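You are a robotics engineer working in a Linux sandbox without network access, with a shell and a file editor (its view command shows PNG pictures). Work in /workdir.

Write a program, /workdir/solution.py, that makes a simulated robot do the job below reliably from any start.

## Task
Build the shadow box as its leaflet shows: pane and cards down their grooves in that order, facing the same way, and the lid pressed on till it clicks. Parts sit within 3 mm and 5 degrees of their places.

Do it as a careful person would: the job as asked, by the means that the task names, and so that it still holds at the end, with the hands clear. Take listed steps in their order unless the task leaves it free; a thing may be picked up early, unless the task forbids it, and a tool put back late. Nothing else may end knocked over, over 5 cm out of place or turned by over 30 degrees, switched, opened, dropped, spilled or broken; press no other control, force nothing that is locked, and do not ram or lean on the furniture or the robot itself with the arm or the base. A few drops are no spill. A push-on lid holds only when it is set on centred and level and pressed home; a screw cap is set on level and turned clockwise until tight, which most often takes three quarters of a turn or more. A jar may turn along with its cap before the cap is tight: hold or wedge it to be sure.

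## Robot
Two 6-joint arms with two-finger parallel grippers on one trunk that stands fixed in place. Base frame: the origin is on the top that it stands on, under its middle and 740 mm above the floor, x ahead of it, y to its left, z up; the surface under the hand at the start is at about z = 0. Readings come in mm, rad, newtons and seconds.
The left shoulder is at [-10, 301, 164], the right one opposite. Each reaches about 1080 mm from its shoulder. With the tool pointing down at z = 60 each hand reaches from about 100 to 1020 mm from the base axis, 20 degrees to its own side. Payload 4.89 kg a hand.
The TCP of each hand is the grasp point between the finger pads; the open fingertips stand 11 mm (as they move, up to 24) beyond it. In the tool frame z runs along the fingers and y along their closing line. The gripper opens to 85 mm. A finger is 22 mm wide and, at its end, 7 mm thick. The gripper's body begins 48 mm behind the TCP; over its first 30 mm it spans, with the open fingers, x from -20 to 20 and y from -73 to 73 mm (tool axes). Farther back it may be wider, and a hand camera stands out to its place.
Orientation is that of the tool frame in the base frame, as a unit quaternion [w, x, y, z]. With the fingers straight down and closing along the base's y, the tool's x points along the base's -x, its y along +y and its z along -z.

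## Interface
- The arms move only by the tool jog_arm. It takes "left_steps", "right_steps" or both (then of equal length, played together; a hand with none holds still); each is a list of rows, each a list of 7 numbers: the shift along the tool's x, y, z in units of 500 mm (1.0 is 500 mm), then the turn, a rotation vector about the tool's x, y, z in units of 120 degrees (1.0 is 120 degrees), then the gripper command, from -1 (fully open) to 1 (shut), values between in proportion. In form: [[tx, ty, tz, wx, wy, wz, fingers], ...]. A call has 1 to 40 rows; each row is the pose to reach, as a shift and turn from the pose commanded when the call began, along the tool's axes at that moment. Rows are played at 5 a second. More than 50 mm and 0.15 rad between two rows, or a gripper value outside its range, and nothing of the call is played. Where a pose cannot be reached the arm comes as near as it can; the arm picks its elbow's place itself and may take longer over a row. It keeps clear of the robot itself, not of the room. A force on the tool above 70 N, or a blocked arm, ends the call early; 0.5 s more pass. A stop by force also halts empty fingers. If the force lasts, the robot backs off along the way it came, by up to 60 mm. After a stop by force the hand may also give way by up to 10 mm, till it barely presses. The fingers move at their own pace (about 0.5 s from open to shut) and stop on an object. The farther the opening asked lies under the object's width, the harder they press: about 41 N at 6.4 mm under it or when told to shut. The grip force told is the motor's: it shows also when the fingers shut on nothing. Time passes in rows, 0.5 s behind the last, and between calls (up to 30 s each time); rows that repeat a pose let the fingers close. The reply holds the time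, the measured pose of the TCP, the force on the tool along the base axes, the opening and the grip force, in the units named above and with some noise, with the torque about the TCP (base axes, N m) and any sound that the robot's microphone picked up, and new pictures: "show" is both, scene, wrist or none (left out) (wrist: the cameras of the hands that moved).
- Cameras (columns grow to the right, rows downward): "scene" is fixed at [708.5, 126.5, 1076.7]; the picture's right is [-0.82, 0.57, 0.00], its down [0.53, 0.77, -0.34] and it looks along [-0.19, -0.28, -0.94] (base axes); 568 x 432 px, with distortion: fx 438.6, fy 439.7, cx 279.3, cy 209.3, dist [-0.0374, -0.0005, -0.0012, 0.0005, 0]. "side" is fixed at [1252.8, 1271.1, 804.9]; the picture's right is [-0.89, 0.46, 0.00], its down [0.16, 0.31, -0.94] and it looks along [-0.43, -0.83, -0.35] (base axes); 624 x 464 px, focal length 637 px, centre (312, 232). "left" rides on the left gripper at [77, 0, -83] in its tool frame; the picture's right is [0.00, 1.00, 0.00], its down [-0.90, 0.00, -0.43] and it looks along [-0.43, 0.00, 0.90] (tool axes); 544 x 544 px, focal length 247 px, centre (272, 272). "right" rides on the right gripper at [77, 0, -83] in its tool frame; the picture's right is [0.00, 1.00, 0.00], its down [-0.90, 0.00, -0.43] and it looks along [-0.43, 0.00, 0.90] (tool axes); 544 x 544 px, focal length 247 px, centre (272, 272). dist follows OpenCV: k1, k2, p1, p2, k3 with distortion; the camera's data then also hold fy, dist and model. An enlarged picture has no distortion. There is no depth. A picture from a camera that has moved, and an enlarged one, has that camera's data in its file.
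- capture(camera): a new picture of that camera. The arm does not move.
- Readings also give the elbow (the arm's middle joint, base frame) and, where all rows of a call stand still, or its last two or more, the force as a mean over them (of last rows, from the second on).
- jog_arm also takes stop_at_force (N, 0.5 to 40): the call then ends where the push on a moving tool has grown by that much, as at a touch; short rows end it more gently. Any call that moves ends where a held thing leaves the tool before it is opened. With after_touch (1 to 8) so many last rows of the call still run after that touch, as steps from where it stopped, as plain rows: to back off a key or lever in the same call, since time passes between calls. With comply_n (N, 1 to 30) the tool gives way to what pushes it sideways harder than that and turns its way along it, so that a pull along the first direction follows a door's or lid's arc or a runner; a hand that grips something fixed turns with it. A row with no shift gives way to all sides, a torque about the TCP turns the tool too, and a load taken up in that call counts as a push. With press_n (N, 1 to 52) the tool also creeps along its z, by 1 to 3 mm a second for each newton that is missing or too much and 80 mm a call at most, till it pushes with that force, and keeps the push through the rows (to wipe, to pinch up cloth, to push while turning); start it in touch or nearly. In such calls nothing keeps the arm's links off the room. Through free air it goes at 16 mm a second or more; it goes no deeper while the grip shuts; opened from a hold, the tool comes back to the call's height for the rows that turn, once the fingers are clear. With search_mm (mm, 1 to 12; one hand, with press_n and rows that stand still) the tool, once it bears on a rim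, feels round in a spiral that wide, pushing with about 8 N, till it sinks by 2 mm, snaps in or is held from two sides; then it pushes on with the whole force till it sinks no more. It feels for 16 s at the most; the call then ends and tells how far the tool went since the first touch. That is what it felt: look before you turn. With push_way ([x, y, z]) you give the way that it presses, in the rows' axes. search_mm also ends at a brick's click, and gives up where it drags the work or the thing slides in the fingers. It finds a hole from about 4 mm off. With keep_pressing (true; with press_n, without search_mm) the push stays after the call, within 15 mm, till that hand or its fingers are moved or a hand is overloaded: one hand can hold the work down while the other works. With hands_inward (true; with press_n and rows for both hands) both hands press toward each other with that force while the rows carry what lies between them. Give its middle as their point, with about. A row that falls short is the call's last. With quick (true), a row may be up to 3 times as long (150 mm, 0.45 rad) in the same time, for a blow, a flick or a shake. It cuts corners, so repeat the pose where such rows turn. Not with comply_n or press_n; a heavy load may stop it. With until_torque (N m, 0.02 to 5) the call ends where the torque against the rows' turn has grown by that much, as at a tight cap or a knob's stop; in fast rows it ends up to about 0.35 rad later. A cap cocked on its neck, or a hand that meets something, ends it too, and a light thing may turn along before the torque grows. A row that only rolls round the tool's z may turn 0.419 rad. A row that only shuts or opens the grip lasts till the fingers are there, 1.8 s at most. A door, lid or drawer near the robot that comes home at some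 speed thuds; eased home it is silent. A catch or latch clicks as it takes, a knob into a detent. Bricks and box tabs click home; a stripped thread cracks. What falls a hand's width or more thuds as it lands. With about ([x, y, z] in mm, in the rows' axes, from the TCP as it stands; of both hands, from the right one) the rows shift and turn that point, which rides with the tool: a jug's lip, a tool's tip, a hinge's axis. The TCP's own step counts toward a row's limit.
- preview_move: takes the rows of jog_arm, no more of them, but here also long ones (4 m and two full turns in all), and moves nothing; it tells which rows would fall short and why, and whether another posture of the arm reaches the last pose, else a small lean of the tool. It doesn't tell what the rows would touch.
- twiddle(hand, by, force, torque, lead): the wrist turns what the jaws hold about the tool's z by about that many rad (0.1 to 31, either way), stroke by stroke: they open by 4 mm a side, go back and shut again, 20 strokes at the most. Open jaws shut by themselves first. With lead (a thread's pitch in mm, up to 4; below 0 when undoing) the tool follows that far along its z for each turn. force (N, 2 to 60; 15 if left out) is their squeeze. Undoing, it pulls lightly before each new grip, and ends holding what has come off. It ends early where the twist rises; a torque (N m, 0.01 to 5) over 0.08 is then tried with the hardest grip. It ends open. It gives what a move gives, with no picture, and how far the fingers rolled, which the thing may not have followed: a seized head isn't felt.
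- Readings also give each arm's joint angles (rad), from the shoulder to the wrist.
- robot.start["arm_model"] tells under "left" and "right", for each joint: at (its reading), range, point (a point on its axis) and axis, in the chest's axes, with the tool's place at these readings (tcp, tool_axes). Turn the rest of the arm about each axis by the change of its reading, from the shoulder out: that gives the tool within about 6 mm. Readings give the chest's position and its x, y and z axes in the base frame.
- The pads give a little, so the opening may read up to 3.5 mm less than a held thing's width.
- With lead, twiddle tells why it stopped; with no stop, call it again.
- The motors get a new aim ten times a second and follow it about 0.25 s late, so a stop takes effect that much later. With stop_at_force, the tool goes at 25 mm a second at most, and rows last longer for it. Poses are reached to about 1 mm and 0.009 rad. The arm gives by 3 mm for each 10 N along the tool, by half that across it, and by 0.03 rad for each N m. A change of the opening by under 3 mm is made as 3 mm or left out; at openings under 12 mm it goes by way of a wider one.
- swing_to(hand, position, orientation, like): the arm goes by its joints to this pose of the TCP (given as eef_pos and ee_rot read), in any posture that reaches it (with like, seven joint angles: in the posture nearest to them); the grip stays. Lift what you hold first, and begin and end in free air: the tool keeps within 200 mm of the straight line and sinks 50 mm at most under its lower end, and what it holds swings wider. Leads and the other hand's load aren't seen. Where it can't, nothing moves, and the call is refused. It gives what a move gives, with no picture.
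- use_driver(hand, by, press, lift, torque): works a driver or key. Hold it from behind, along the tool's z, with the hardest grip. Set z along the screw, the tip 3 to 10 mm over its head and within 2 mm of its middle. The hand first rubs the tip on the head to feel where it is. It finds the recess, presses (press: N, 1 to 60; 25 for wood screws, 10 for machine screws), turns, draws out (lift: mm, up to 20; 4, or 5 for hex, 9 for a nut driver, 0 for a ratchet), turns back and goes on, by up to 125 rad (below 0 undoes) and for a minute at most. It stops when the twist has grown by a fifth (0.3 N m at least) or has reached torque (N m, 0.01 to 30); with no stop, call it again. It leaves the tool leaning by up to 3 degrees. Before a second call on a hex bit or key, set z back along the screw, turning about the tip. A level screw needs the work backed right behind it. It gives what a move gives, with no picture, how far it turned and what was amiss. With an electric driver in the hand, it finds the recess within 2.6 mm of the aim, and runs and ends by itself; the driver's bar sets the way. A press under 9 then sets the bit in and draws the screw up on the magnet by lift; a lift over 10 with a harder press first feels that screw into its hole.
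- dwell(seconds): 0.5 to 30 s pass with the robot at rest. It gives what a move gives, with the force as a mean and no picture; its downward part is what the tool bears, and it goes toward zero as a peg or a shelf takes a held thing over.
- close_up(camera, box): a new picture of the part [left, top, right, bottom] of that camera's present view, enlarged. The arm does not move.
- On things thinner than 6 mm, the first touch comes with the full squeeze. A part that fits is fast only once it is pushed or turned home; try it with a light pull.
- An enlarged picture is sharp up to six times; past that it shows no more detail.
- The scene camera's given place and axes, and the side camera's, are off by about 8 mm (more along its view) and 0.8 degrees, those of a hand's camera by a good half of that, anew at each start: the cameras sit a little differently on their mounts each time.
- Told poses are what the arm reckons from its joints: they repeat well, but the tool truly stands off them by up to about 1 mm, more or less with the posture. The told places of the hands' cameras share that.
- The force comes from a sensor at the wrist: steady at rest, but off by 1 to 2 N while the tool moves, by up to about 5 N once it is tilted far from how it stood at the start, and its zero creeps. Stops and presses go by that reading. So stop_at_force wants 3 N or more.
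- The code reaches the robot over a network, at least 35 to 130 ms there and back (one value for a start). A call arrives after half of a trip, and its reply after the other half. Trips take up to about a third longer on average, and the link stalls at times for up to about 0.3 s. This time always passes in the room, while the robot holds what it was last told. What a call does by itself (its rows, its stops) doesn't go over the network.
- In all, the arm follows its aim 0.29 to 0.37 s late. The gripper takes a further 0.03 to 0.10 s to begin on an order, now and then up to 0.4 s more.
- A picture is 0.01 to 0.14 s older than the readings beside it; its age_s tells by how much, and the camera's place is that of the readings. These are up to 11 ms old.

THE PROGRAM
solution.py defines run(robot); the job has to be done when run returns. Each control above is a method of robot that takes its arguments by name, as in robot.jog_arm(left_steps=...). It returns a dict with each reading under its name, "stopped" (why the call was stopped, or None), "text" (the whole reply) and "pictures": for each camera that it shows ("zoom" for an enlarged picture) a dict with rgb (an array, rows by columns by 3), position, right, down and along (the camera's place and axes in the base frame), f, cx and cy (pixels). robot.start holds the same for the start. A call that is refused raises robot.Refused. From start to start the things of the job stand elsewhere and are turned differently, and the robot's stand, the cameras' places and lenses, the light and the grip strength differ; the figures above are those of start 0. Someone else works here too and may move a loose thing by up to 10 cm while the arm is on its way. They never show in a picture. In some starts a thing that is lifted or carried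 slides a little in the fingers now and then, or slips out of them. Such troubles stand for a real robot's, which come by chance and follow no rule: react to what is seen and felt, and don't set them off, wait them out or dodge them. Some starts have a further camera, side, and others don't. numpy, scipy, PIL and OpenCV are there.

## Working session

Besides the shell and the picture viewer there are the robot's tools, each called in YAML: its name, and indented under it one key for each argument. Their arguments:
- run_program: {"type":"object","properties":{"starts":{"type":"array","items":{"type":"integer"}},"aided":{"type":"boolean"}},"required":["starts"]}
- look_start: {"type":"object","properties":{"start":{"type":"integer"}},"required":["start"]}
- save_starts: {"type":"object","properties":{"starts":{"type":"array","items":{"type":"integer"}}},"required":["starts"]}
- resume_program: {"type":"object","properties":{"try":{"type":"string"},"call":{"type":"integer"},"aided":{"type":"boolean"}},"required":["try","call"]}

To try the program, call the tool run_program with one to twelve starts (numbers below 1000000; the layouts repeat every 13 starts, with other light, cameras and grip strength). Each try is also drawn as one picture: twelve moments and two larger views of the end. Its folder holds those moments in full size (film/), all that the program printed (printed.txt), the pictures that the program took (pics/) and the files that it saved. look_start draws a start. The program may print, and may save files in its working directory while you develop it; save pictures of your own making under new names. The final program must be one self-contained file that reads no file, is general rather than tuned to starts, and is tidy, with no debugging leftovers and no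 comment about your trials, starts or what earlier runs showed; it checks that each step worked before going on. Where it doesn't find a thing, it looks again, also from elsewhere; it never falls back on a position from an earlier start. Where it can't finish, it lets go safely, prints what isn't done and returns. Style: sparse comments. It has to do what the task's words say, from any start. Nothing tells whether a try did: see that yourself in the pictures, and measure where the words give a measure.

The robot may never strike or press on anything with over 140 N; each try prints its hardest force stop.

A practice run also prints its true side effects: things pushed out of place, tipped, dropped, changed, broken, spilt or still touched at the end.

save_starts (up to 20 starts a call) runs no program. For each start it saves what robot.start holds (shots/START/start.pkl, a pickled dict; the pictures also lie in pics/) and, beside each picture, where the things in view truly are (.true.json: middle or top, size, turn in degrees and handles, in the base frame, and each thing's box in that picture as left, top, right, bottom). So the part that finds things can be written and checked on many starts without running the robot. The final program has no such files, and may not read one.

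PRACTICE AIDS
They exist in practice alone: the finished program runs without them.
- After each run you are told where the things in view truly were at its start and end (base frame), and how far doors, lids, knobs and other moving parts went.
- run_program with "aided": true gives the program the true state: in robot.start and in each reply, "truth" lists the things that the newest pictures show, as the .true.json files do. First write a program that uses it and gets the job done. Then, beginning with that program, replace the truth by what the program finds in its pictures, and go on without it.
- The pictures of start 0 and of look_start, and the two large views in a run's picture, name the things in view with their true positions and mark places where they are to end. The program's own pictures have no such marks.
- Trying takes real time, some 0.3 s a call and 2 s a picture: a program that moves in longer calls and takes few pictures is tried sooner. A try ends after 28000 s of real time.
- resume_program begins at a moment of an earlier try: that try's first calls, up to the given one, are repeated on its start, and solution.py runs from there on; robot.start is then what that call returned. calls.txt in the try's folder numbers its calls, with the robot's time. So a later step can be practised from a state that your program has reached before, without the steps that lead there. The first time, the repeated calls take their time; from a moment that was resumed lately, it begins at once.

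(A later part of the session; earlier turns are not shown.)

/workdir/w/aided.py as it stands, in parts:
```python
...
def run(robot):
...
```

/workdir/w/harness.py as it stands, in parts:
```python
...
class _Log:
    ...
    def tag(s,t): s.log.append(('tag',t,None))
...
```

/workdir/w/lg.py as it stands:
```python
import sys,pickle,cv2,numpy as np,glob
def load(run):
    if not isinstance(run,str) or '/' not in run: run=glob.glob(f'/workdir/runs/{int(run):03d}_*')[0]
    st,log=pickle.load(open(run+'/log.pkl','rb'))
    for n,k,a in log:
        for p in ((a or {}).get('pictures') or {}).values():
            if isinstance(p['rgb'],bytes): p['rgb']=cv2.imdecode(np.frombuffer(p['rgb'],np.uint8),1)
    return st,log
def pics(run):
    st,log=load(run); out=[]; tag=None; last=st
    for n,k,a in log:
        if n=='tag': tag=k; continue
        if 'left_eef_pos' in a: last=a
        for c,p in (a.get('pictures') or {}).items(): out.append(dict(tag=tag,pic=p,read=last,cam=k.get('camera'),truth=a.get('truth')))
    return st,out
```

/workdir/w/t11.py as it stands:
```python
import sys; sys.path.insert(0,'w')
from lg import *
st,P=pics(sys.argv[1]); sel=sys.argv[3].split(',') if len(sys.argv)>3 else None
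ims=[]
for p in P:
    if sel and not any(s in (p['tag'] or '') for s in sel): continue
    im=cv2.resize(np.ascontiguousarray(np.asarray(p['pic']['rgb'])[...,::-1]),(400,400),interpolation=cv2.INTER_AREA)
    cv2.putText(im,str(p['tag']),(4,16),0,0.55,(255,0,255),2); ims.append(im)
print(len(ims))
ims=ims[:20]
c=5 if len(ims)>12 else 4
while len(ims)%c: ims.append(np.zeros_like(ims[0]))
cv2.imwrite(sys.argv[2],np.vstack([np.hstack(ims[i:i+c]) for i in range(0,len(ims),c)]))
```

```bash
cd /workdir; for s in 0 2 10; do echo "######## $s"; grep -v "^  File\|^    \|\[stop\].*changed by" runs/008_start$s/printed.txt | sed 's/stopped in row \([0-9]*\) ([a-z]* hand): the force on the tool changed.*as the tool got/STOP\1/' | cut -c1-200; done
```

```text
######## 0
== yellow left -90 -10 0 35 89
left mount [ 1.4560e+00 -1.8731e+00 -2.7290e+00  3.0000e-04  3.3000e-03  2.2000e-03] [445.13 -50.26 129.07] -0.24 0.9811643835616438 [445.0, -50.0, 70.0]
 shut None 2.0 33.6 [-1.7  0.3  0.6]
 slide [-0.6  0.1 -0.3] 90.0 0 [158.0, 258.0] 2.0 frame [-2.4   1.52  0.  ] -0.17 0.85 [445.0, -50.0, 70.0] 90.0
 in STOP1 [0.  0.  0.7] [0.01 0.04 0.02]
 truth [([445.0, -50.0, 70.0], 90.0, 0), ([468.0, -49.0, 130.0], 90.0, 83)]
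== pink left 90 -10 0 35 102
 shut None 1.6 34.3 [0.5 0.8 0.7]
 slide [-0.2 -0.4  0.1] 90.0 0 [158.0, 258.0] 1.6 frame [ 0.26 -1.33  0.  ] -0.25 0.51 [445.0, -50.0, 70.0] 90.0
 in STOP2 [-0.1  0.4  0.6] [-0.05 -0.03  0.03]
 truth [([445.0, -50.0, 70.0], 90.0, 0), ([322.0, -31.0, 10.0], 90.0, 90)]
== teal left -90 -10 0 35 60
 shut None 1.6 34.0 [0.  0.2 0.1]
 slide [0.2 0.5 0.6] 90.0 0 [158.0, 258.0] 1.6 frame [ 2.07 -0.33  0.  ] -0.02 0.59 [445.0, -50.0, 70.0] 90.0
 in STOP2 [0.1 0.2 0.3] [-0.07  0.    0.01]
   [sound] 95 heard thud
 truth [([445.0, -50.0, 70.0], 90.0, 0), ([329.0, -59.0, 12.0], 87.0, 90)]
== blue right -90 -10 0 35 12
right mount [ 1.7395e+00 -2.3187e+00 -3.5708e+00 -1.5000e-03  9.2000e-03  1.2000e-03] [444.57 -50.21 128.93] -0.27 0.7258620689655172 [445.0, -50.0, 70.0]
 shut None 1.6 33.4 [-0.6  0.5  0.6]
 slide [-0.   0.3  0.7] 90.0 0 [157.0, 258.0] 1.6 frame [0.12 0.05 0.  ] -0.14 0.59 [445.0, -50.0, 70.0] 90.0
 in STOP2 [0.5 0.  0.1] [-0.01  0.09 -0.04]
   [sound] 129 heard thud
 truth [([445.0, -50.0, 70.0], 90.0, 0), ([339.0, -48.0, 14.0], 89.0, 90)]
== purple right 90 -10 0 35 41
 shut None 1.6 33.7 [-1.2  0.  -0.1]
 slide [-0.3 -0.  -0.1] 90.0 0 [158.0, 258.0] 1.6 frame [ 0.1  -0.02  0.  ] -0.03 0.61 [445.0, -50.0, 70.0] 90.0
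 in STOP2 [-0.4  0.1  0.4] [ 0.01 -0.01 -0.01]
 truth [([445.0, -50.0, 70.0], 90.0, 0), ([318.0, -35.0, 16.0], 87.0, 90)]
== black right -90 -20 0 35 31
 shut None 1.6 33.8 [-1.  -0.6  0.1]
   [stop] 174 stopped in row 5 (right hand): the held thing left the tool; the commanded pose is now the measured one
 LOST [ 510.3 -265.8  197.9]
 truth [510.0, -274.0, 59.0] 91.0 0
== pane left 90 -10 0 35 56
 shut None 2.0 34.9 [-0.7  0.5  0.7]
 slide [-0.8  0.  -4.1] 90.0 0 [154.0, 254.0] 2.0 frame [0.02 0.54 0.  ] -0.21 0.59 [445.0, -50.0, 70.0] 90.0
 in STOP1 [-0.2  0.9  0.7] [-0.12 -0.07  0.01]
   [sound] 199 heard thud
 truth [([445.0, -50.0, 70.0], 90.0, 0), ([550.0, -50.0, 29.0], 94.0, 102)]
left 90 19.44586339824764
left -90 19.44586339824764
left 0 19.44586339824764
right 90 7.1450612829711915
right -90 7.1450612829711915
right 0 7.1450612829711915
== lid left 90 19.44586339824764
lid [598.0, -94.0, 26.0] -58.0 [598. -94.  22.]
[598.0, -94.0, 26.0]
Traceback (most recent call last):
<run_path>.Trouble: the left arm did not get through (None)
######## 2
== yellow left -90 -10 0 35 57
left mount [ 1.9919e+00 -2.3624e+00  8.4871e+00 -1.4000e-03 -1.7000e-03  1.3000e-03] [ 444.29 -100.55  128.9 ] 0.02 0.9765342960288809 [445.0, -100.0, 70.0]
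 shut None 1.9 14.6 [-1.6 -0.8  0.3]
 slide [ 0.6  0.3 -0.2] 90.0 0 [158.0, 258.0] 1.9 frame [-1.96  1.62  0.  ] -0.03 0.77 [445.0, -100.0, 70.0] 90.0
 in None [ 2.  -0.4  0.3] [ 0.07 -0.11  0.  ]
 in None [ 0.6 -0.9 -0.6] [0.14 0.01 0.  ]
 truth [([442.0, -100.0, 70.0], 90.0, 0), ([416.0, -100.0, 73.0], 90.0, 0)]
== pink left -90 -10 0 35 108
 shut None 1.6 14.5 [-0.7 -0.6  0.4]
 slide [ 0.7  0.3 -0.7] 90.0 0 [157.0, 257.0] 1.6 frame [-0.56 -1.74  0.  ] 0.17 0.9 [442.0, -100.0, 70.0] 90.0
 in None [ 0.  -0.3  0. ] [0.04 0.   0.01]
 in None [-0.2 -0.6  0.4] [ 0.09 -0.03  0.02]
 truth [([442.0, -100.0, 70.0], 90.0, 0), ([424.0, -101.0, 73.0], 90.0, 0)]
== teal left -90 -10 0 -35 40
 shut None 1.6 14.7 [-0.9 -0.4  0.3]
 slide [0.8 0.  0.8] 90.0 0 [159.0, 259.0] 1.6 frame [-0.07  0.1   0.  ] 0.14 0.92 [442.0, -100.0, 70.0] 90.0
 in None [-0.3 -0.6  0.2] [ 0.09 -0.03  0.02]
 in None [ 0.2 -0.1 -0.4] [-0.01  0.01  0.  ]
 truth [([442.0, -100.0, 70.0], 90.0, 0), ([433.0, -101.0, 73.0], 90.0, 0)]
== blue left -90 -20 25 -35 20
 shut None 1.6 14.4 [-0.5 -0.5  0.3]
 slide [0.8 0.  0.5] 90.0 0 [158.0, 258.0] 1.6 frame [-0.03 -0.63  0.  ] 0.15 0.93 [442.0, -100.0, 70.0] 90.0
 in None [ 1.2 -0.1 -0.2] [ 0.04  0.1  -0.05]
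 in None [ 0.3 -0.1  0.2] [ 0.04  0.06 -0.02]
 truth [([442.0, -100.0, 70.0], 90.0, 0), ([442.0, -101.0, 73.0], 90.0, 0)]
== purple left -90 -10 0 35 155
 shut None 1.6 14.0 [-0.2  0.2  0.1]
 slide [ 0.7 -0.5 -0.5] 90.0 0 [157.0, 257.0] 1.6 frame [0.02 0.27 0.  ] 0.09 0.92 [442.0, -100.0, 70.0] 90.0
 in STOP2 [ 0.3 -0.1 -0.1] [0.   0.04 0.01]
 truth [([443.0, -101.0, 70.0], 90.0, 0), ([451.0, -101.0, 73.0], 90.0, 0)]
== black left -90 -20 0 -35 45
 shut None 1.6 14.5 [-0.3 -1.1 -0.1]
 slide [ 0.7 -0.4  0.6] 90.0 0 [158.0, 259.0] 1.6 frame [ 0.64 -0.21  0.  ] -0.16 0.89 [443.0, -101.0, 70.0] 90.0
 in None [ 0.6 -0.5  0.2] [ 0.08  0.09 -0.03]
 in None [-0.3 -0.2  0.1] [ 0.03 -0.02  0.01]
 truth [([443.0, -101.0, 70.0], 90.0, 0), ([461.0, -100.0, 73.0], 90.0, 0)]
== pane left -90 -10 0 35 139
 shut None 1.9 15.0 [-2.1 -1.2  0.3]
 slide [-0.1 -0.2 -0.2] 90.0 0 [157.0, 257.0] 1.9 frame [2.26 2.26 0.  ] -0.05 0.86 [443.0, -101.0, 70.0] 90.0
 in None [-1.5 -0.5  0.5] [0.   0.29 0.  ]
 in None [-0.5 -0.7  0.3] [ 0.09  0.04 -0.01]
 truth [([445.0, -100.0, 70.0], 90.0, 0), ([472.0, -100.0, 73.0], 90.0, 0)]
left 90 53.54197177887852
left -90 53.54197177887852
left 0 53.54197177887852
right 90 -4.6165118662003835
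right -90 -4.6165118662003835
right 0 -4.6165118662003835
== lid left 90 53.54197177887852
Traceback (most recent call last):
Refused: row 10 steps farther than a row can; nothing moved
######## 10
== yellow right 90 -10 0 35 99
right mount [ 4.5344e+00 -2.9136e+00  4.6172e+00 -1.0000e-03 -6.1000e-03 -3.2000e-03] [444.72  99.48 127.31] 0.17 0.9796610169491525 [445.0, 100.0, 70.0]
 shut None 2.1 14.9 [-1.5 -0.6  1.6]
 slide [-0.2  0.2  0.4] 90.0 0 [157.0, 257.0] 2.1 frame [0.42 0.57 0.  ] 0.24 0.62 [445.0, 100.0, 70.0] 90.0
 in None [-0.3  0.   0.7] [-0.02 -0.06 -0.02]
 in None [0.2 0.4 0.7] [-0.09  0.03  0.01]
 truth [([445.0, 100.0, 70.0], 90.0, 0), ([418.0, 100.0, 73.0], 90.0, 0)]
== pink right 90 -10 0 35 55
 shut None 1.5 14.4 [-0.2 -0.3  1.4]
 slide [ 0.6 -0.1 -0. ] 90.0 0 [156.0, 256.0] 1.5 frame [-1.86 -1.89  0.  ] 0.28 0.81 [445.0, 100.0, 70.0] 90.0
 in STOP2 [-0.2  0.2  0.3] [-0.05 -0.04 -0.02]
 truth [([445.0, 99.0, 70.0], 90.0, 0), ([428.0, 91.0, 143.0], 88.0, 39)]
== teal right 90 -10 0 35 87
 shut None 1.5 14.5 [-0.2 -0.1  0.6]
 slide [ 0.6 -0.1  0.1] 90.0 0 [157.0, 257.0] 1.5 frame [1.16 0.63 0.  ] 0.35 0.9 [445.0, 99.0, 70.0] 90.0
 in STOP2 [0.  0.5 1.2] [ 0.03 -0.02 -0.02]
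   [sound] 94 heard thud
 truth [([445.0, 99.0, 70.0], 90.0, 0), ([436.0, 99.0, 73.0], 90.0, 0)]
== blue right 90 -10 0 35 54
 shut None 1.5 14.3 [-0.4 -0.1  0.6]
 slide [0.2 0.3 0.7] 91.0 0 [155.0, 256.0] 1.5 frame [0.02 0.41 0.  ] 0.41 0.7 [445.0, 99.0, 70.0] 90.0
 in None [0.2 0.6 1.1] [-0.11 -0.02  0.01]
 in STOP2 [-0.5  1.1  1.4] [-0.1  -0.06 -0.05]
 truth [([445.0, 99.0, 70.0], 90.0, 0), ([445.0, 100.0, 73.0], 90.0, 0)]
== purple left 90 -20 0 35 33
left mount [-2.0496e+00 -5.0240e-01  6.5865e+00  3.0000e-04  4.6000e-03 -2.0000e-04] [444.84  99.18 128.74] 0.08 0.8354430379746836 [445.0, 99.0, 70.0]
 shut None 1.5 14.1 [-1.6  1.3  1. ]
 slide [-0.7 15.   4.6] 90.0 22 [140.0, 286.0] 1.5 frame [ 4.44 -7.04  0.  ] -4.8 0.27 [469.0, 34.0, 70.0] 91.0
 FRAME MOVED
 in STOP2 [-2.5  1.7  0.1] [-0.26 -0.04 -0.09]
 truth [([486.0, 34.0, 70.0], 91.0, 0), ([476.0, 49.0, 143.0], 81.0, 48)]
== black left -90 -10 0 35 42
 shut None 1.5 14.1 [ 0.   0.9 -1.1]
 slide [-0.1  0.3 -0.4] 91.0 0 [159.0, 259.0] 1.5 frame [8.05 0.81 0.  ] 0.9 0.18 [486.0, 34.0, 70.0] 91.0
 FRAME MOVED
 in None [ 0.6  1.4 -0.3] [-0.19  0.1   0.  ]
 in STOP2 [-0.2  0.   0. ] [-0.09 -0.03  0.03]
 truth [([486.0, 34.0, 70.0], 91.0, 0), ([504.0, 33.0, 73.0], 91.0, 0)]
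== pane left 90 -20 0 35 11
 shut None 2.1 14.5 [-3.   2.7  1. ]
 slide [-0.2 -0.8 -0.2] 91.0 0 [158.0, 258.0] 2.1 frame [ 2.31 -2.31  0.  ] 1.02 0.85 [486.0, 34.0, 70.0] 91.0
 in STOP2 [0.  1.6 0.2] [-0.23 -0.01 -0.03]
 truth [([487.0, 34.0, 70.0], 91.0, 0), ([514.0, 28.0, 143.0], 92.0, 37)]
left 90 10.742117464881943
left -90 10.742117464881943
left 0 10.742117464881943
right 90 20.95485042105797
right -90 20.95485042105797
right 0 20.95485042105797
== lid right 90 20.95485042105797
lid [587.0, 111.0, 26.0] 91.0 [587. 111.  22.]
[587.0, 111.0, 26.0]
 shut 22.0 20.9 [0.  0.3 0.3] [-0.04 -0.04  0.  ]
 slide [-0.1 -1.3  0.4] 92.0 16
Traceback (most recent call last):
<run_path>.Trouble: the right arm did not get through (None)
```

View /workdir/runs/008_start10/film.png

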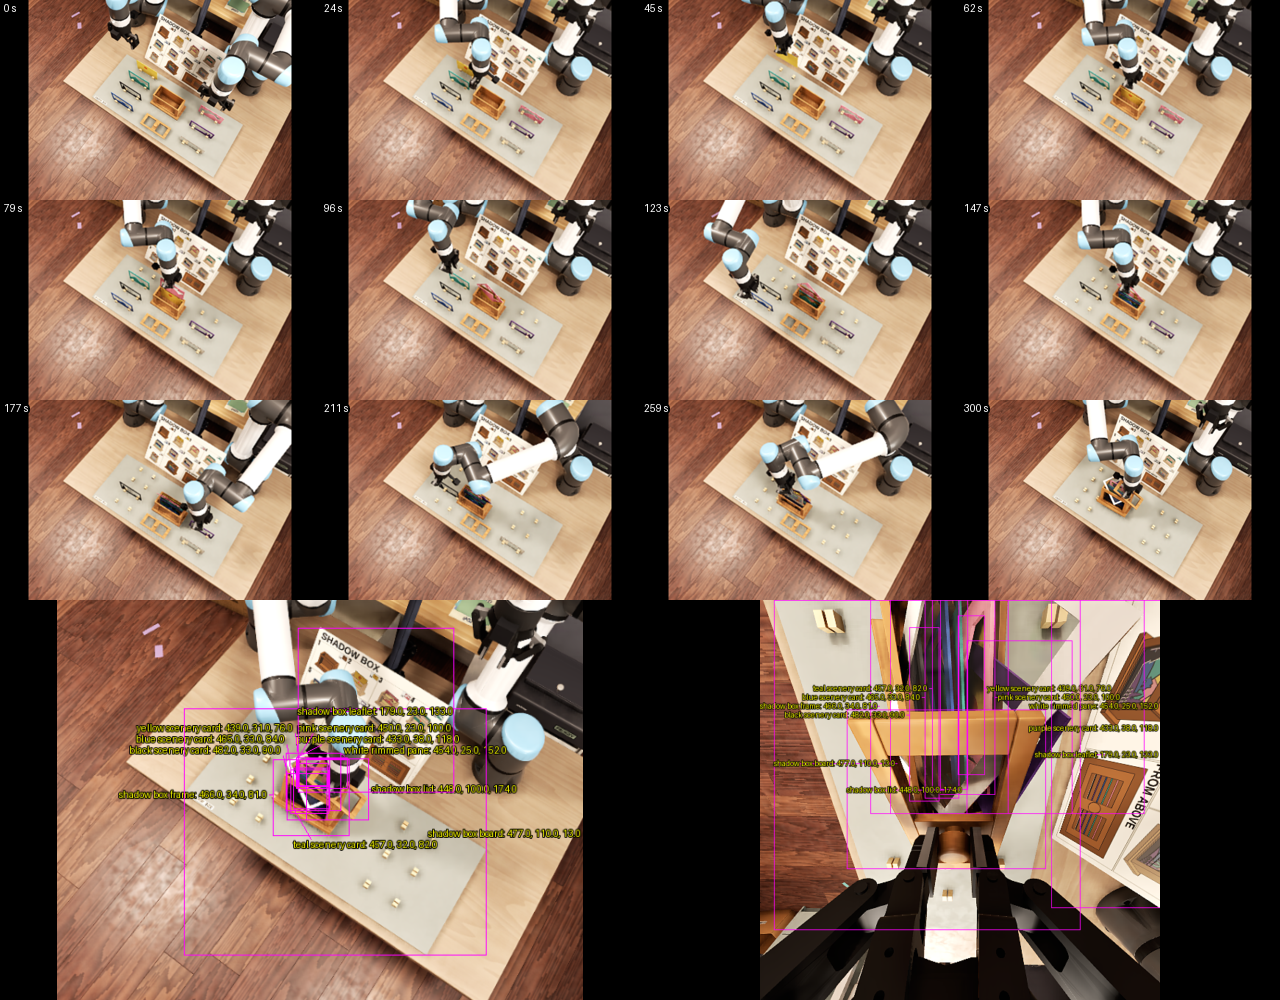

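```bash
cd /workdir && cat > w/dump.py <<'E'
import sys; sys.path.insert(0,'w')
from lg import *
st,log=load(sys.argv[1]); a0,a1=int(sys.argv[2]),int(sys.argv[3]); names=sys.argv[4].split(',') if len(sys.argv)>4 else []
c=0
for i,(n,k,a) in enumerate(log):
    if n!='tag': c+=1
    if not a0<=i+1<=a1: continue
    if n=='tag': print(i+1,'TAG',k if isinstance(k,str) else k[0]); continue
    s=[x[:-6] for x in k if x.endswith('steps')]; s=s[0] if s else None
    out=f'{i+1} c{c} {n} '
    if s: out+=f"{s} {len(k[s+'_steps'])} t={a['time']} {a[s+'_eef_pos']} F{a[s+'_wrist_force']} T{a[s+'_wrist_torque']} o{a[s+'_opening']} g{a[s+'_finger_force']} {(a['stopped'] or '')[:70]} {a.get('heard','')}"
    t=a.get('truth') or []; t=t['things'] if isinstance(t,dict) else t
    for o in t:
        if any(m in o['name'] for m in names): out+=f" | {o['name'][:16]} {o['centre']} y{o['yaw']} t{o['tilt']}"
    print(out)
E
python3 w/dump.py runs/008_start10 125 160 purple,frame; python3 w/dump.py runs/008_start0 165 178 black;  python3 w/dump.py runs/008_start10 196 260 lid
```

```text
125 TAG cal
126 c97 close_up  | shadow box frame [445.0, 99.0, 70.0] y90.0 t0 | purple scenery c [476.0, 330.0, 59.0] y91.0 t2
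127 c98 jog_arm left 37 t=166.9 [443.2, 37.6, 266.4] F[-0.4, 1.0, -0.5] T[-0.15, -0.05, -0.02] o85.1 g0.1   | shadow box frame [445.0, 99.0, 70.0] y90.0 t0 | purple scenery c [476.0, 330.0, 59.0] y91.0 t2
128 TAG cal
129 c99 close_up  | shadow box frame [445.0, 99.0, 70.0] y90.0 t0 | purple scenery c [476.0, 330.0, 59.0] y91.0 t2
130 c100 jog_arm left 6 t=168.9 [443.2, 64.6, 172.3] F[-0.8, 1.1, 0.5] T[-0.16, -0.16, -0.07] o85.1 g0.0   | shadow box frame [445.0, 99.0, 70.0] y90.0 t0 | purple scenery c [476.0, 330.0, 59.0] y91.0 t2
131 TAG cal
132 c101 close_up  | shadow box frame [445.0, 99.0, 70.0] y90.0 t0 | purple scenery c [476.0, 330.0, 59.0] y91.0 t2
133 TAG mount
134 c102 jog_arm left 37 t=177.3 [511.2, 321.7, 254.3] F[-0.4, 1.5, 0.5] T[-0.23, -0.09, -0.05] o30.0 g0.0   | shadow box frame [471.0, 129.0, 70.0] y91.0 t0 | purple scenery c [476.0, 330.0, 59.0] y91.0 t2
135 TAG card purple
136 c103 close_up  | shadow box frame [471.0, 129.0, 70.0] y91.0 t0 | purple scenery c [476.0, 330.0, 59.0] y91.0 t2
137 c104 jog_arm left 8 t=179.8 [476.9, 321.4, 144.2] F[-0.7, 1.3, 0.6] T[-0.19, -0.13, -0.05] o30.0 g0.0   | shadow box frame [471.0, 129.0, 70.0] y91.0 t0 | purple scenery c [476.0, 330.0, 59.0] y91.0 t2
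138 c105 jog_arm left 4 t=182.3 [476.7, 322.0, 104.8] F[-0.5, 0.8, 0.6] T[-0.13, -0.1, -0.04] o30.0 g0.1   | shadow box frame [471.0, 129.0, 70.0] y91.0 t0 | purple scenery c [476.0, 330.0, 59.0] y91.0 t2
139 c106 jog_arm left 2 t=183.5 [476.7, 322.0, 104.8] F[-0.6, 0.8, 0.7] T[-0.13, -0.11, -0.05] o30.0 g0.1   | shadow box frame [471.0, 129.0, 70.0] y91.0 t0 | purple scenery c [476.0, 330.0, 59.0] y91.0 t2
140 c107 jog_arm left 2 t=184.6 [476.0, 321.5, 104.5] F[-0.6, 1.1, 1.0] T[-0.18, -0.11, -0.05] o30.0 g0.0   | shadow box frame [471.0, 129.0, 70.0] y91.0 t0 | purple scenery c [476.0, 330.0, 59.0] y91.0 t2
141 c108 jog_arm left 4 t=186.6 [475.7, 321.5, 104.4] F[-1.6, 1.3, 1.0] T[-0.13, -0.05, -0.11] o1.5 g14.1   | shadow box frame [471.0, 129.0, 70.0] y91.0 t0 | purple scenery c [475.0, 330.0, 59.0] y91.0 t1
142 TAG grip purple
143 c109 close_up  | shadow box frame [471.0, 129.0, 70.0] y91.0 t0 | purple scenery c [475.0, 330.0, 59.0] y91.0 t1
144 c110 jog_arm left 10 t=189.4 [475.7, 321.7, 254.3] F[-0.2, 1.9, 0.5] T[-0.27, -0.05, -0.06] o1.5 g14.5   | shadow box frame [471.0, 129.0, 70.0] y91.0 t0 | purple scenery c [476.0, 330.0, 209.0] y91.0 t0
145 c111 jog_arm left 14 t=193.0 [453.2, 91.4, 253.8] F[-0.8, 3.7, 0.9] T[-0.02, -0.12, -0.05] o1.5 g14.4   | shadow box frame [469.0, 34.0, 70.0] y91.0 t0 | purple scenery c [453.0, 115.0, 213.0] y90.0 t22
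146 TAG held purple
147 c112 close_up  | shadow box frame [469.0, 34.0, 70.0] y91.0 t0 | purple scenery c [453.0, 115.0, 213.0] y90.0 t22
148 c113 jog_arm left 6 t=195.1 [477.1, 10.3, 225.5] F[-2.2, 1.9, 1.1] T[-0.11, 0.09, -0.04] o2.1 g14.5   | shadow box frame [484.0, 34.0, 70.0] y91.0 t0 | purple scenery c [475.0, 42.0, 193.0] y91.0 t35
149 c114 jog_arm left 2 t=196.3 [477.1, 10.4, 225.5] F[-2.0, 1.5, 0.5] T[-0.14, 0.12, -0.03] o2.1 g14.8   | shadow box frame [484.0, 34.0, 70.0] y91.0 t0 | purple scenery c [475.0, 42.0, 193.0] y91.0 t35
150 c115 jog_arm left 2 t=197.4 [477.9, 10.9, 226.4] F[-2.2, 1.4, -0.3] T[-0.28, 0.02, -0.07] o2.1 g14.3   | shadow box frame [486.0, 34.0, 70.0] y91.0 t0 | purple scenery c [476.0, 42.0, 194.0] y91.0 t34
151 c116 jog_arm left 3 t=198.6 [477.6, 10.5, 222.6] F[-2.5, 1.7, 0.1] T[-0.26, -0.04, -0.09] o2.1 g14.4 stopped in row 2 (left hand): the force on the tool changed by as much  | shadow box frame [486.0, 34.0, 70.0] y91.0 t0 | purple scenery c [476.0, 43.0, 191.0] y91.0 t36
152 c117 jog_arm left 4 t=200.4 [478.0, 10.5, 223.2] F[-1.0, 2.2, 0.9] T[-0.32, -0.16, -0.08] o14.1 g0.0   | shadow box frame [486.0, 34.0, 70.0] y91.0 t0 | purple scenery c [476.0, 49.0, 143.0] y81.0 t48
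153 c118 jog_arm left 4 t=201.9 [478.1, 10.5, 262.9] F[-0.6, 2.2, 0.2] T[-0.3, -0.12, -0.07] o14.1 g0.1   | shadow box frame [486.0, 34.0, 70.0] y91.0 t0 | purple scenery c [476.0, 49.0, 143.0] y81.0 t48
154 c119 jog_arm left 2 t=203.1 [478.0, 10.5, 250.4] F[-0.7, 1.6, 1.0] T[-0.25, -0.12, -0.04] o30.0 g0.1   | shadow box frame [486.0, 34.0, 70.0] y91.0 t0 | purple scenery c [476.0, 49.0, 143.0] y81.0 t48
155 TAG after purple
156 c120 close_up  | shadow box frame [486.0, 34.0, 70.0] y91.0 t0 | purple scenery c [476.0, 49.0, 143.0] y81.0 t48
157 c121 jog_arm left 37 t=211.5 [544.0, -123.8, 255.6] F[0.2, 1.4, -1.4] T[-0.22, 0.04, 0.0] o30.0 g0.0   | shadow box frame [486.0, 34.0, 70.0] y91.0 t0 | purple scenery c [476.0, 49.0, 143.0] y81.0 t48
158 TAG card black
159 c122 close_up  | shadow box frame [486.0, 34.0, 70.0] y91.0 t0 | purple scenery c [476.0, 49.0, 143.0] y81.0 t48
160 c123 jog_arm left 8 t=213.9 [508.9, -123.6, 145.7] F[-0.3, 1.0, -0.5] T[-0.13, -0.04, 0.04] o30.0 g0.0   | shadow box frame [486.0, 34.0, 70.0] y91.0 t0 | purple scenery c [476.0, 49.0, 143.0] y81.0 t48
165 c129 jog_arm right 37 t=212.7 [545.1, -266.1, 254.7] F[0.6, 0.3, -1.0] T[-0.11, 0.05, -0.07] o30.0 g0.1   | black scenery ca [511.0, -274.0, 59.0] y91.0 t2
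166 TAG card black
167 c130 close_up  | black scenery ca [511.0, -274.0, 59.0] y91.0 t2
168 c131 jog_arm right 8 t=215.0 [510.9, -266.1, 145.4] F[1.0, -0.2, 0.0] T[0.01, 0.11, -0.09] o30.0 g0.0   | black scenery ca [511.0, -274.0, 59.0] y91.0 t2
169 c132 jog_arm right 4 t=217.5 [511.1, -266.1, 104.8] F[0.7, 0.3, -0.2] T[-0.06, 0.05, -0.06] o30.0 g0.1   | black scenery ca [511.0, -274.0, 59.0] y91.0 t2
170 c133 jog_arm right 2 t=218.6 [511.1, -266.1, 104.8] F[0.5, -0.5, 0.0] T[0.07, 0.04, -0.05] o30.0 g0.1   | black scenery ca [511.0, -274.0, 59.0] y91.0 t2
171 c134 jog_arm right 4 t=220.3 [510.7, -266.2, 104.8] F[-1.0, -0.6, 0.1] T[0.09, 0.22, -0.17] o1.6 g33.8   | black scenery ca [510.0, -274.0, 59.0] y91.0 t1
172 TAG grip black
173 c135 close_up  | black scenery ca [510.0, -274.0, 59.0] y91.0 t1
174 c136 jog_arm right 9 t=221.9 [510.3, -265.8, 197.9] F[0.6, -0.1, -1.1] T[-0.04, 0.05, -0.07] o0.0 g33.3 stopped in row 5 (right hand): the held thing left the tool; the comma  | black scenery ca [510.0, -274.0, 59.0] y91.0 t0
175 TAG lost black
176 c137 capture  | black scenery ca [510.0, -274.0, 59.0] y91.0 t0
177 c138 jog_arm right 4 t=223.7 [510.6, -265.7, 197.9] F[0.6, -0.3, -0.8] T[0.0, 0.05, -0.06] o30.0 g0.0   | black scenery ca [510.0, -274.0, 59.0] y91.0 t0
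178 c139 jog_arm right 5 t=225.4 [510.7, -265.5, 260.0] F[0.9, -0.2, -1.1] T[-0.05, 0.11, -0.07] o30.0 g0.0   | black scenery ca [510.0, -274.0, 59.0] y91.0 t0
196 c153 jog_arm left 4 t=266.2 [515.2, 23.6, 264.7] F[-0.6, 1.3, 0.8] T[-0.2, -0.12, -0.08] o14.1 g0.0   | shadow box lid [587.0, 111.0, 26.0] y91.0 t0
197 c154 jog_arm left 2 t=267.4 [515.3, 23.5, 254.9] F[-0.4, 1.8, 0.3] T[-0.24, -0.07, -0.05] o30.0 g0.1   | shadow box lid [587.0, 111.0, 26.0] y91.0 t0
198 TAG after pane
199 c155 close_up  | shadow box lid [587.0, 111.0, 26.0] y91.0 t0
200 c156 jog_arm left 20 t=272.3 [239.8, 270.2, 639.9] F[-0.2, 1.0, -0.7] T[-0.12, -0.03, -0.01] o30.0 g0.0   | shadow box lid [587.0, 111.0, 26.0] y91.0 t0
201 c157 jog_arm right 20 t=277.0 [414.3, -60.4, 412.1] F[-0.3, -0.3, 0.9] T[0.03, -0.05, 0.01] o50.0 g0.1   | shadow box lid [587.0, 111.0, 26.0] y91.0 t0
202 c158 jog_arm right 20 t=281.8 [591.3, 149.0, 185.8] F[-0.5, 0.0, 0.1] T[-0.01, -0.09, 0.0] o50.0 g0.0   | shadow box lid [587.0, 111.0, 26.0] y91.0 t0
203 TAG lid
204 c159 close_up  | shadow box lid [587.0, 111.0, 26.0] y91.0 t0
205 c160 jog_arm right 7 t=284.1 [587.1, 112.0, 98.7] F[0.5, 0.3, 0.3] T[-0.04, 0.05, 0.0] o50.0 g0.0   | shadow box lid [587.0, 111.0, 26.0] y91.0 t0
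206 TAG near lid
207 c161 capture  | shadow box lid [587.0, 111.0, 26.0] y91.0 t0
208 c162 jog_arm right 4 t=287.1 [587.3, 112.0, 48.9] F[0.6, 0.3, 0.8] T[-0.05, 0.05, 0.01] o50.0 g0.6   | shadow box lid [587.0, 111.0, 26.0] y91.0 t0
209 c163 jog_arm right 2 t=288.2 [586.7, 111.5, 48.4] F[1.1, 0.3, 1.0] T[-0.04, 0.1, 0.0] o50.0 g0.1   | shadow box lid [587.0, 111.0, 26.0] y91.0 t0
210 c164 jog_arm right 2 t=289.4 [586.8, 111.6, 48.4] F[0.7, 0.1, 0.9] T[-0.03, 0.06, 0.02] o50.0 g0.0   | shadow box lid [587.0, 111.0, 26.0] y91.0 t0
211 c165 jog_arm right 2 t=290.6 [586.8, 111.6, 48.4] F[1.1, 0.2, 1.2] T[-0.04, 0.11, 0.02] o50.0 g0.1   | shadow box lid [587.0, 111.0, 26.0] y91.0 t0
212 c166 jog_arm right 2 t=291.7 [587.2, 111.0, 47.8] F[0.0, 0.3, 0.5] T[-0.04, -0.01, -0.01] o50.0 g0.0   | shadow box lid [587.0, 111.0, 26.0] y91.0 t0
213 c167 jog_arm right 4 t=293.5 [587.1, 111.0, 47.7] F[0.0, 0.3, 0.3] T[-0.04, -0.04, 0.0] o22.0 g20.9   | shadow box lid [588.0, 111.0, 26.0] y91.0 t0
214 TAG grip lid
215 c168 capture  | shadow box lid [588.0, 111.0, 26.0] y91.0 t0
216 c169 jog_arm right 10 t=296.3 [586.9, 110.6, 208.0] F[0.0, -0.3, -0.6] T[0.03, 0.0, 0.0] o22.0 g20.9   | shadow box lid [587.0, 110.0, 186.0] y91.0 t0
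217 c170 jog_arm right 9 t=298.9 [444.1, 99.3, 204.8] F[0.7, 1.2, 3.1] T[-0.06, 0.08, -0.02] o22.0 g20.7   | shadow box lid [444.0, 98.0, 183.0] y92.0 t16
218 TAG held lid
219 c171 capture  | shadow box lid [444.0, 98.0, 183.0] y92.0 t16
220 c172 jog_arm right 3 t=300.3 [447.3, 101.1, 197.2] F[3.2, 2.2, 53.7] T[-0.48, 0.09, 0.02] o22.0 g21.4   | shadow box lid [448.0, 100.0, 174.0] y91.0 t25
```

```bash
cd /workdir && sed -i "s/if n=='tag': tag=k; continue/if n=='tag':\n            if isinstance(k,str): tag=k\n            else: mounts[k[1]]=k[2]\n            continue/; s/out=\[\]; tag=None; last=st/out=[]; tag=None; last=st; mounts={}/; s/truth=a.get('truth')))/truth={o['name']:o for o in (lambda t:t['things'] if isinstance(t,dict) else t)(a.get('truth') or [])},mounts=mounts))/" w/lg.py && python3 w/t11.py runs/008_start2 w/m.png "card p,card b,grip p,grip b,held p,held b,after pane,after black" 
```

```text
17
```

View /workdir/w/m.png

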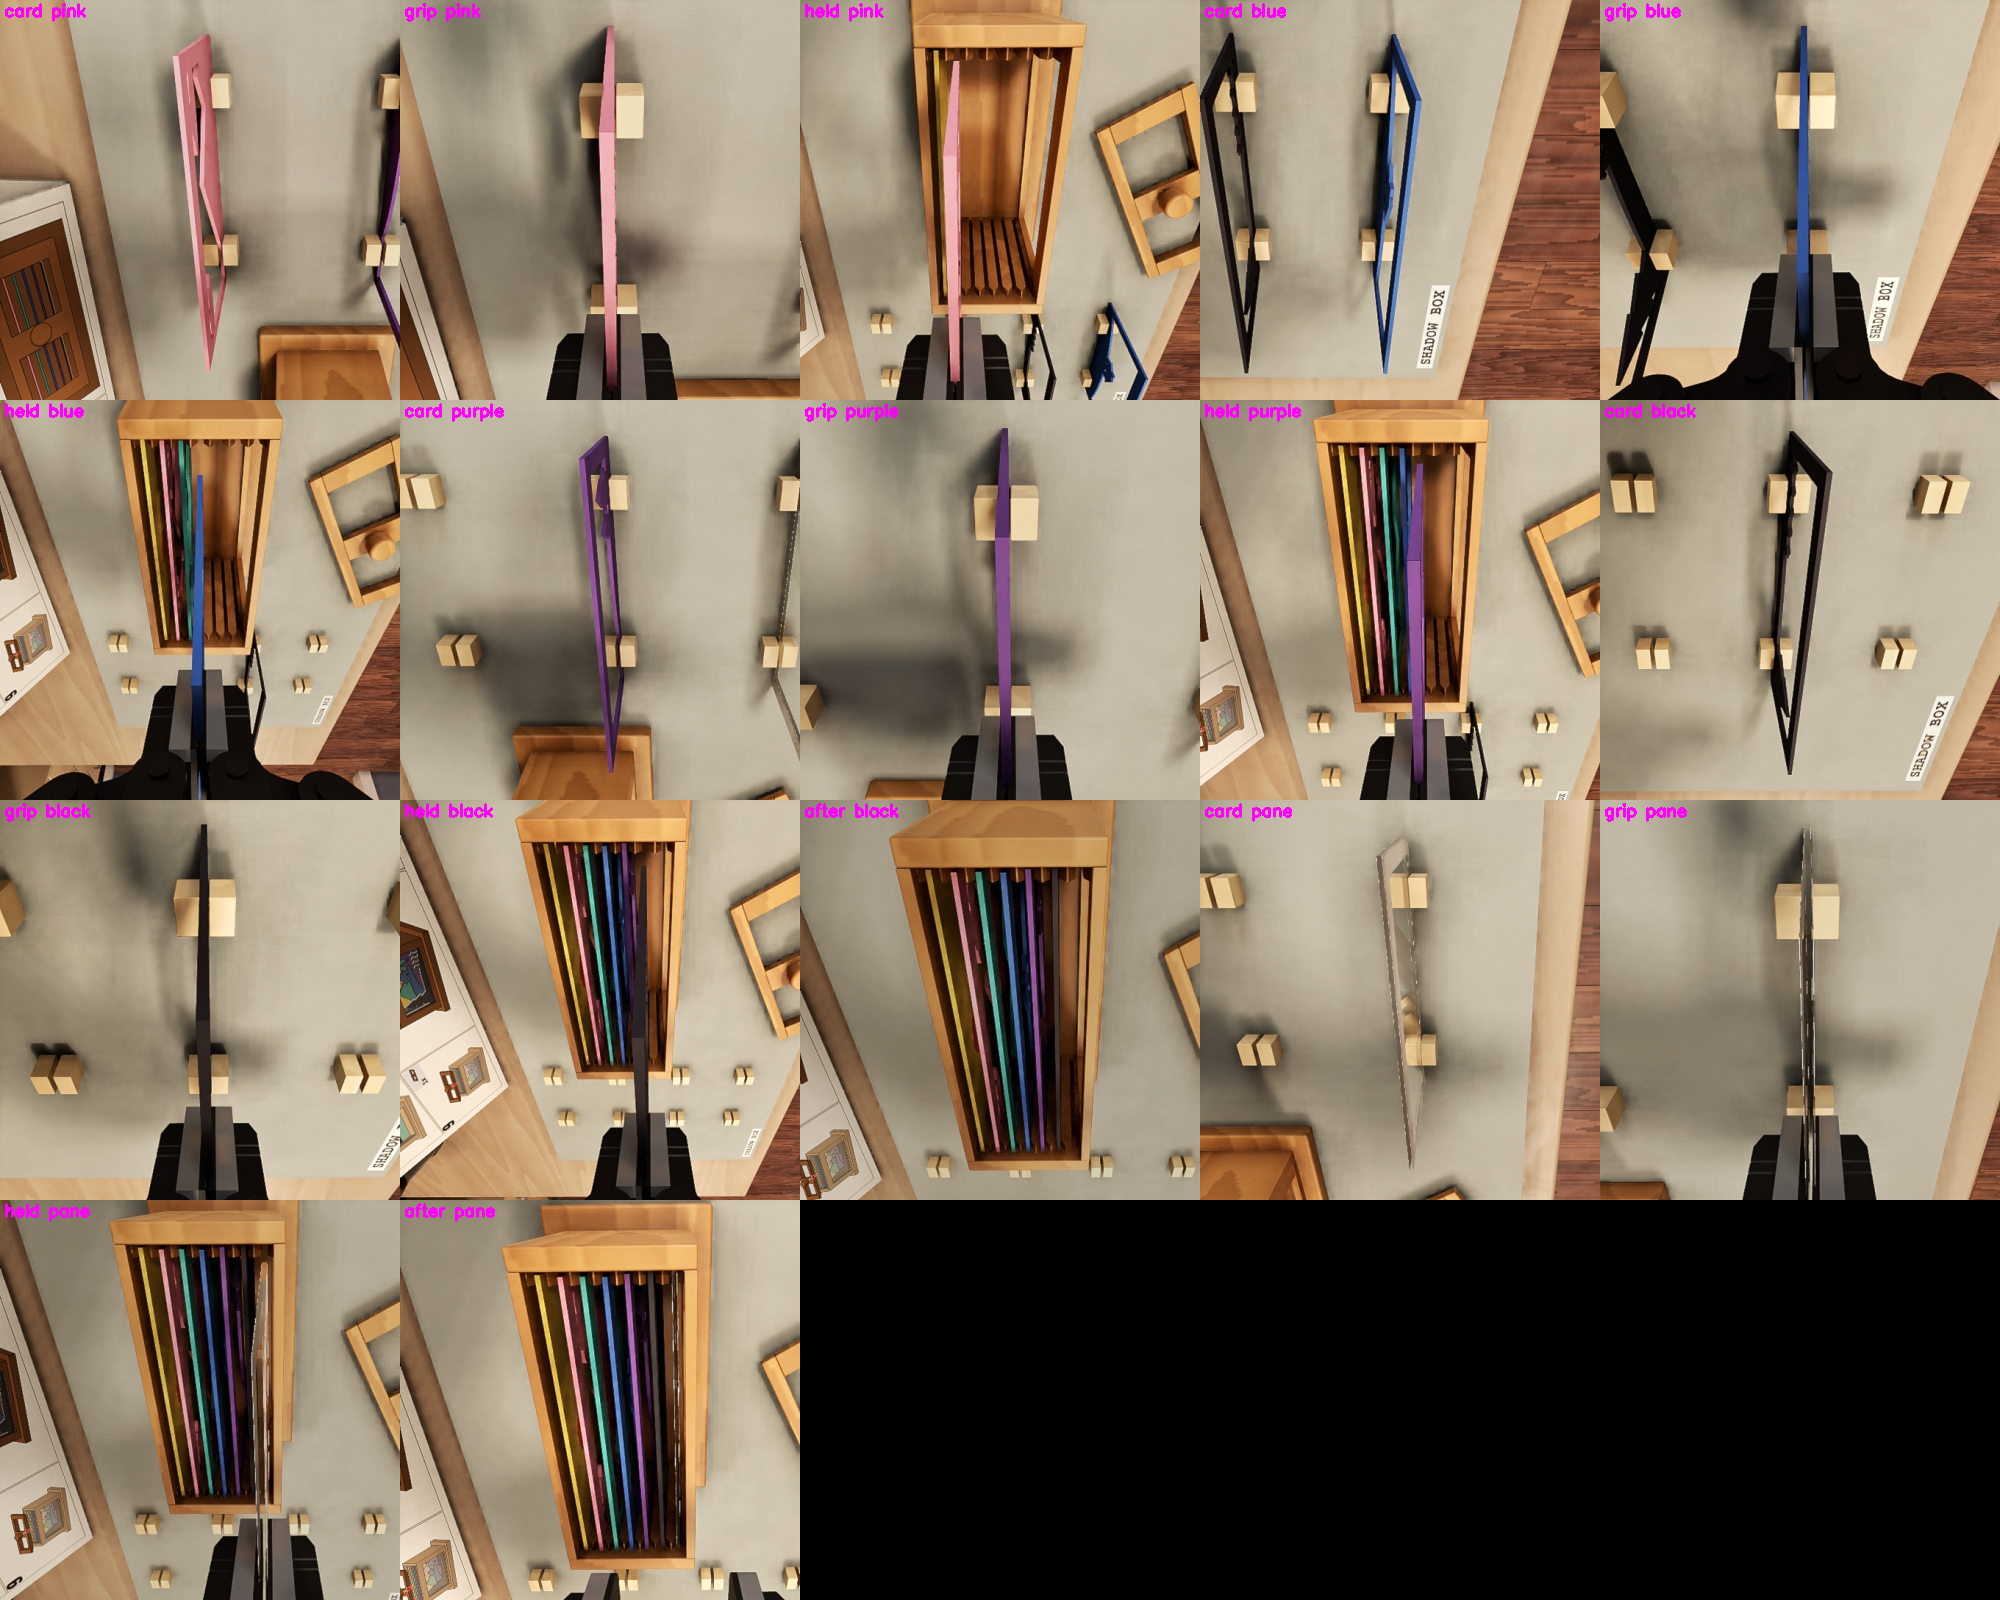

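```bash
cd /workdir && cat > w/show.py <<'E'
import sys; sys.path.insert(0,'w')
from lg import *
# show.py out size cols run:tag[:index] ...
out,size,c=sys.argv[1],int(sys.argv[2]),int(sys.argv[3]); ims=[]; cache={}
for spec in sys.argv[4:]:
    run,tag,*ix=spec.split(':'); run='runs/'+run
    if run not in cache: cache[run]=pics(run)[1]
    sel=[p for p in cache[run] if (p['tag'] or '').startswith(tag)]
    if ix: sel=[sel[int(i)] for i in ix[0].split(',')]
    for p in sel:
        im=cv2.resize(np.ascontiguousarray(np.asarray(p['pic']['rgb'])[...,::-1]),(size,size),interpolation=cv2.INTER_AREA)
        cv2.putText(im,run[5:]+' '+str(p['tag']),(4,16),0,0.5,(255,0,255),1); ims.append(im)
print(len(ims),p['pic']['rgb'].shape)
while len(ims)%c: ims.append(np.zeros_like(ims[0]))
cv2.imwrite(out,np.vstack([np.hstack(ims[i:i+c]) for i in range(0,len(ims),c)]))
E
python3 w/show.py w/m.png 480 4 008_start10:column "008_start10:lid" "008_start10:near lid" "008_start10:grip lid" "008_start10:card pane" 008_start0:column:1,3 "008_start0:card pane" 008_start0:lid
```

```text
12 (544, 544, 3)
```

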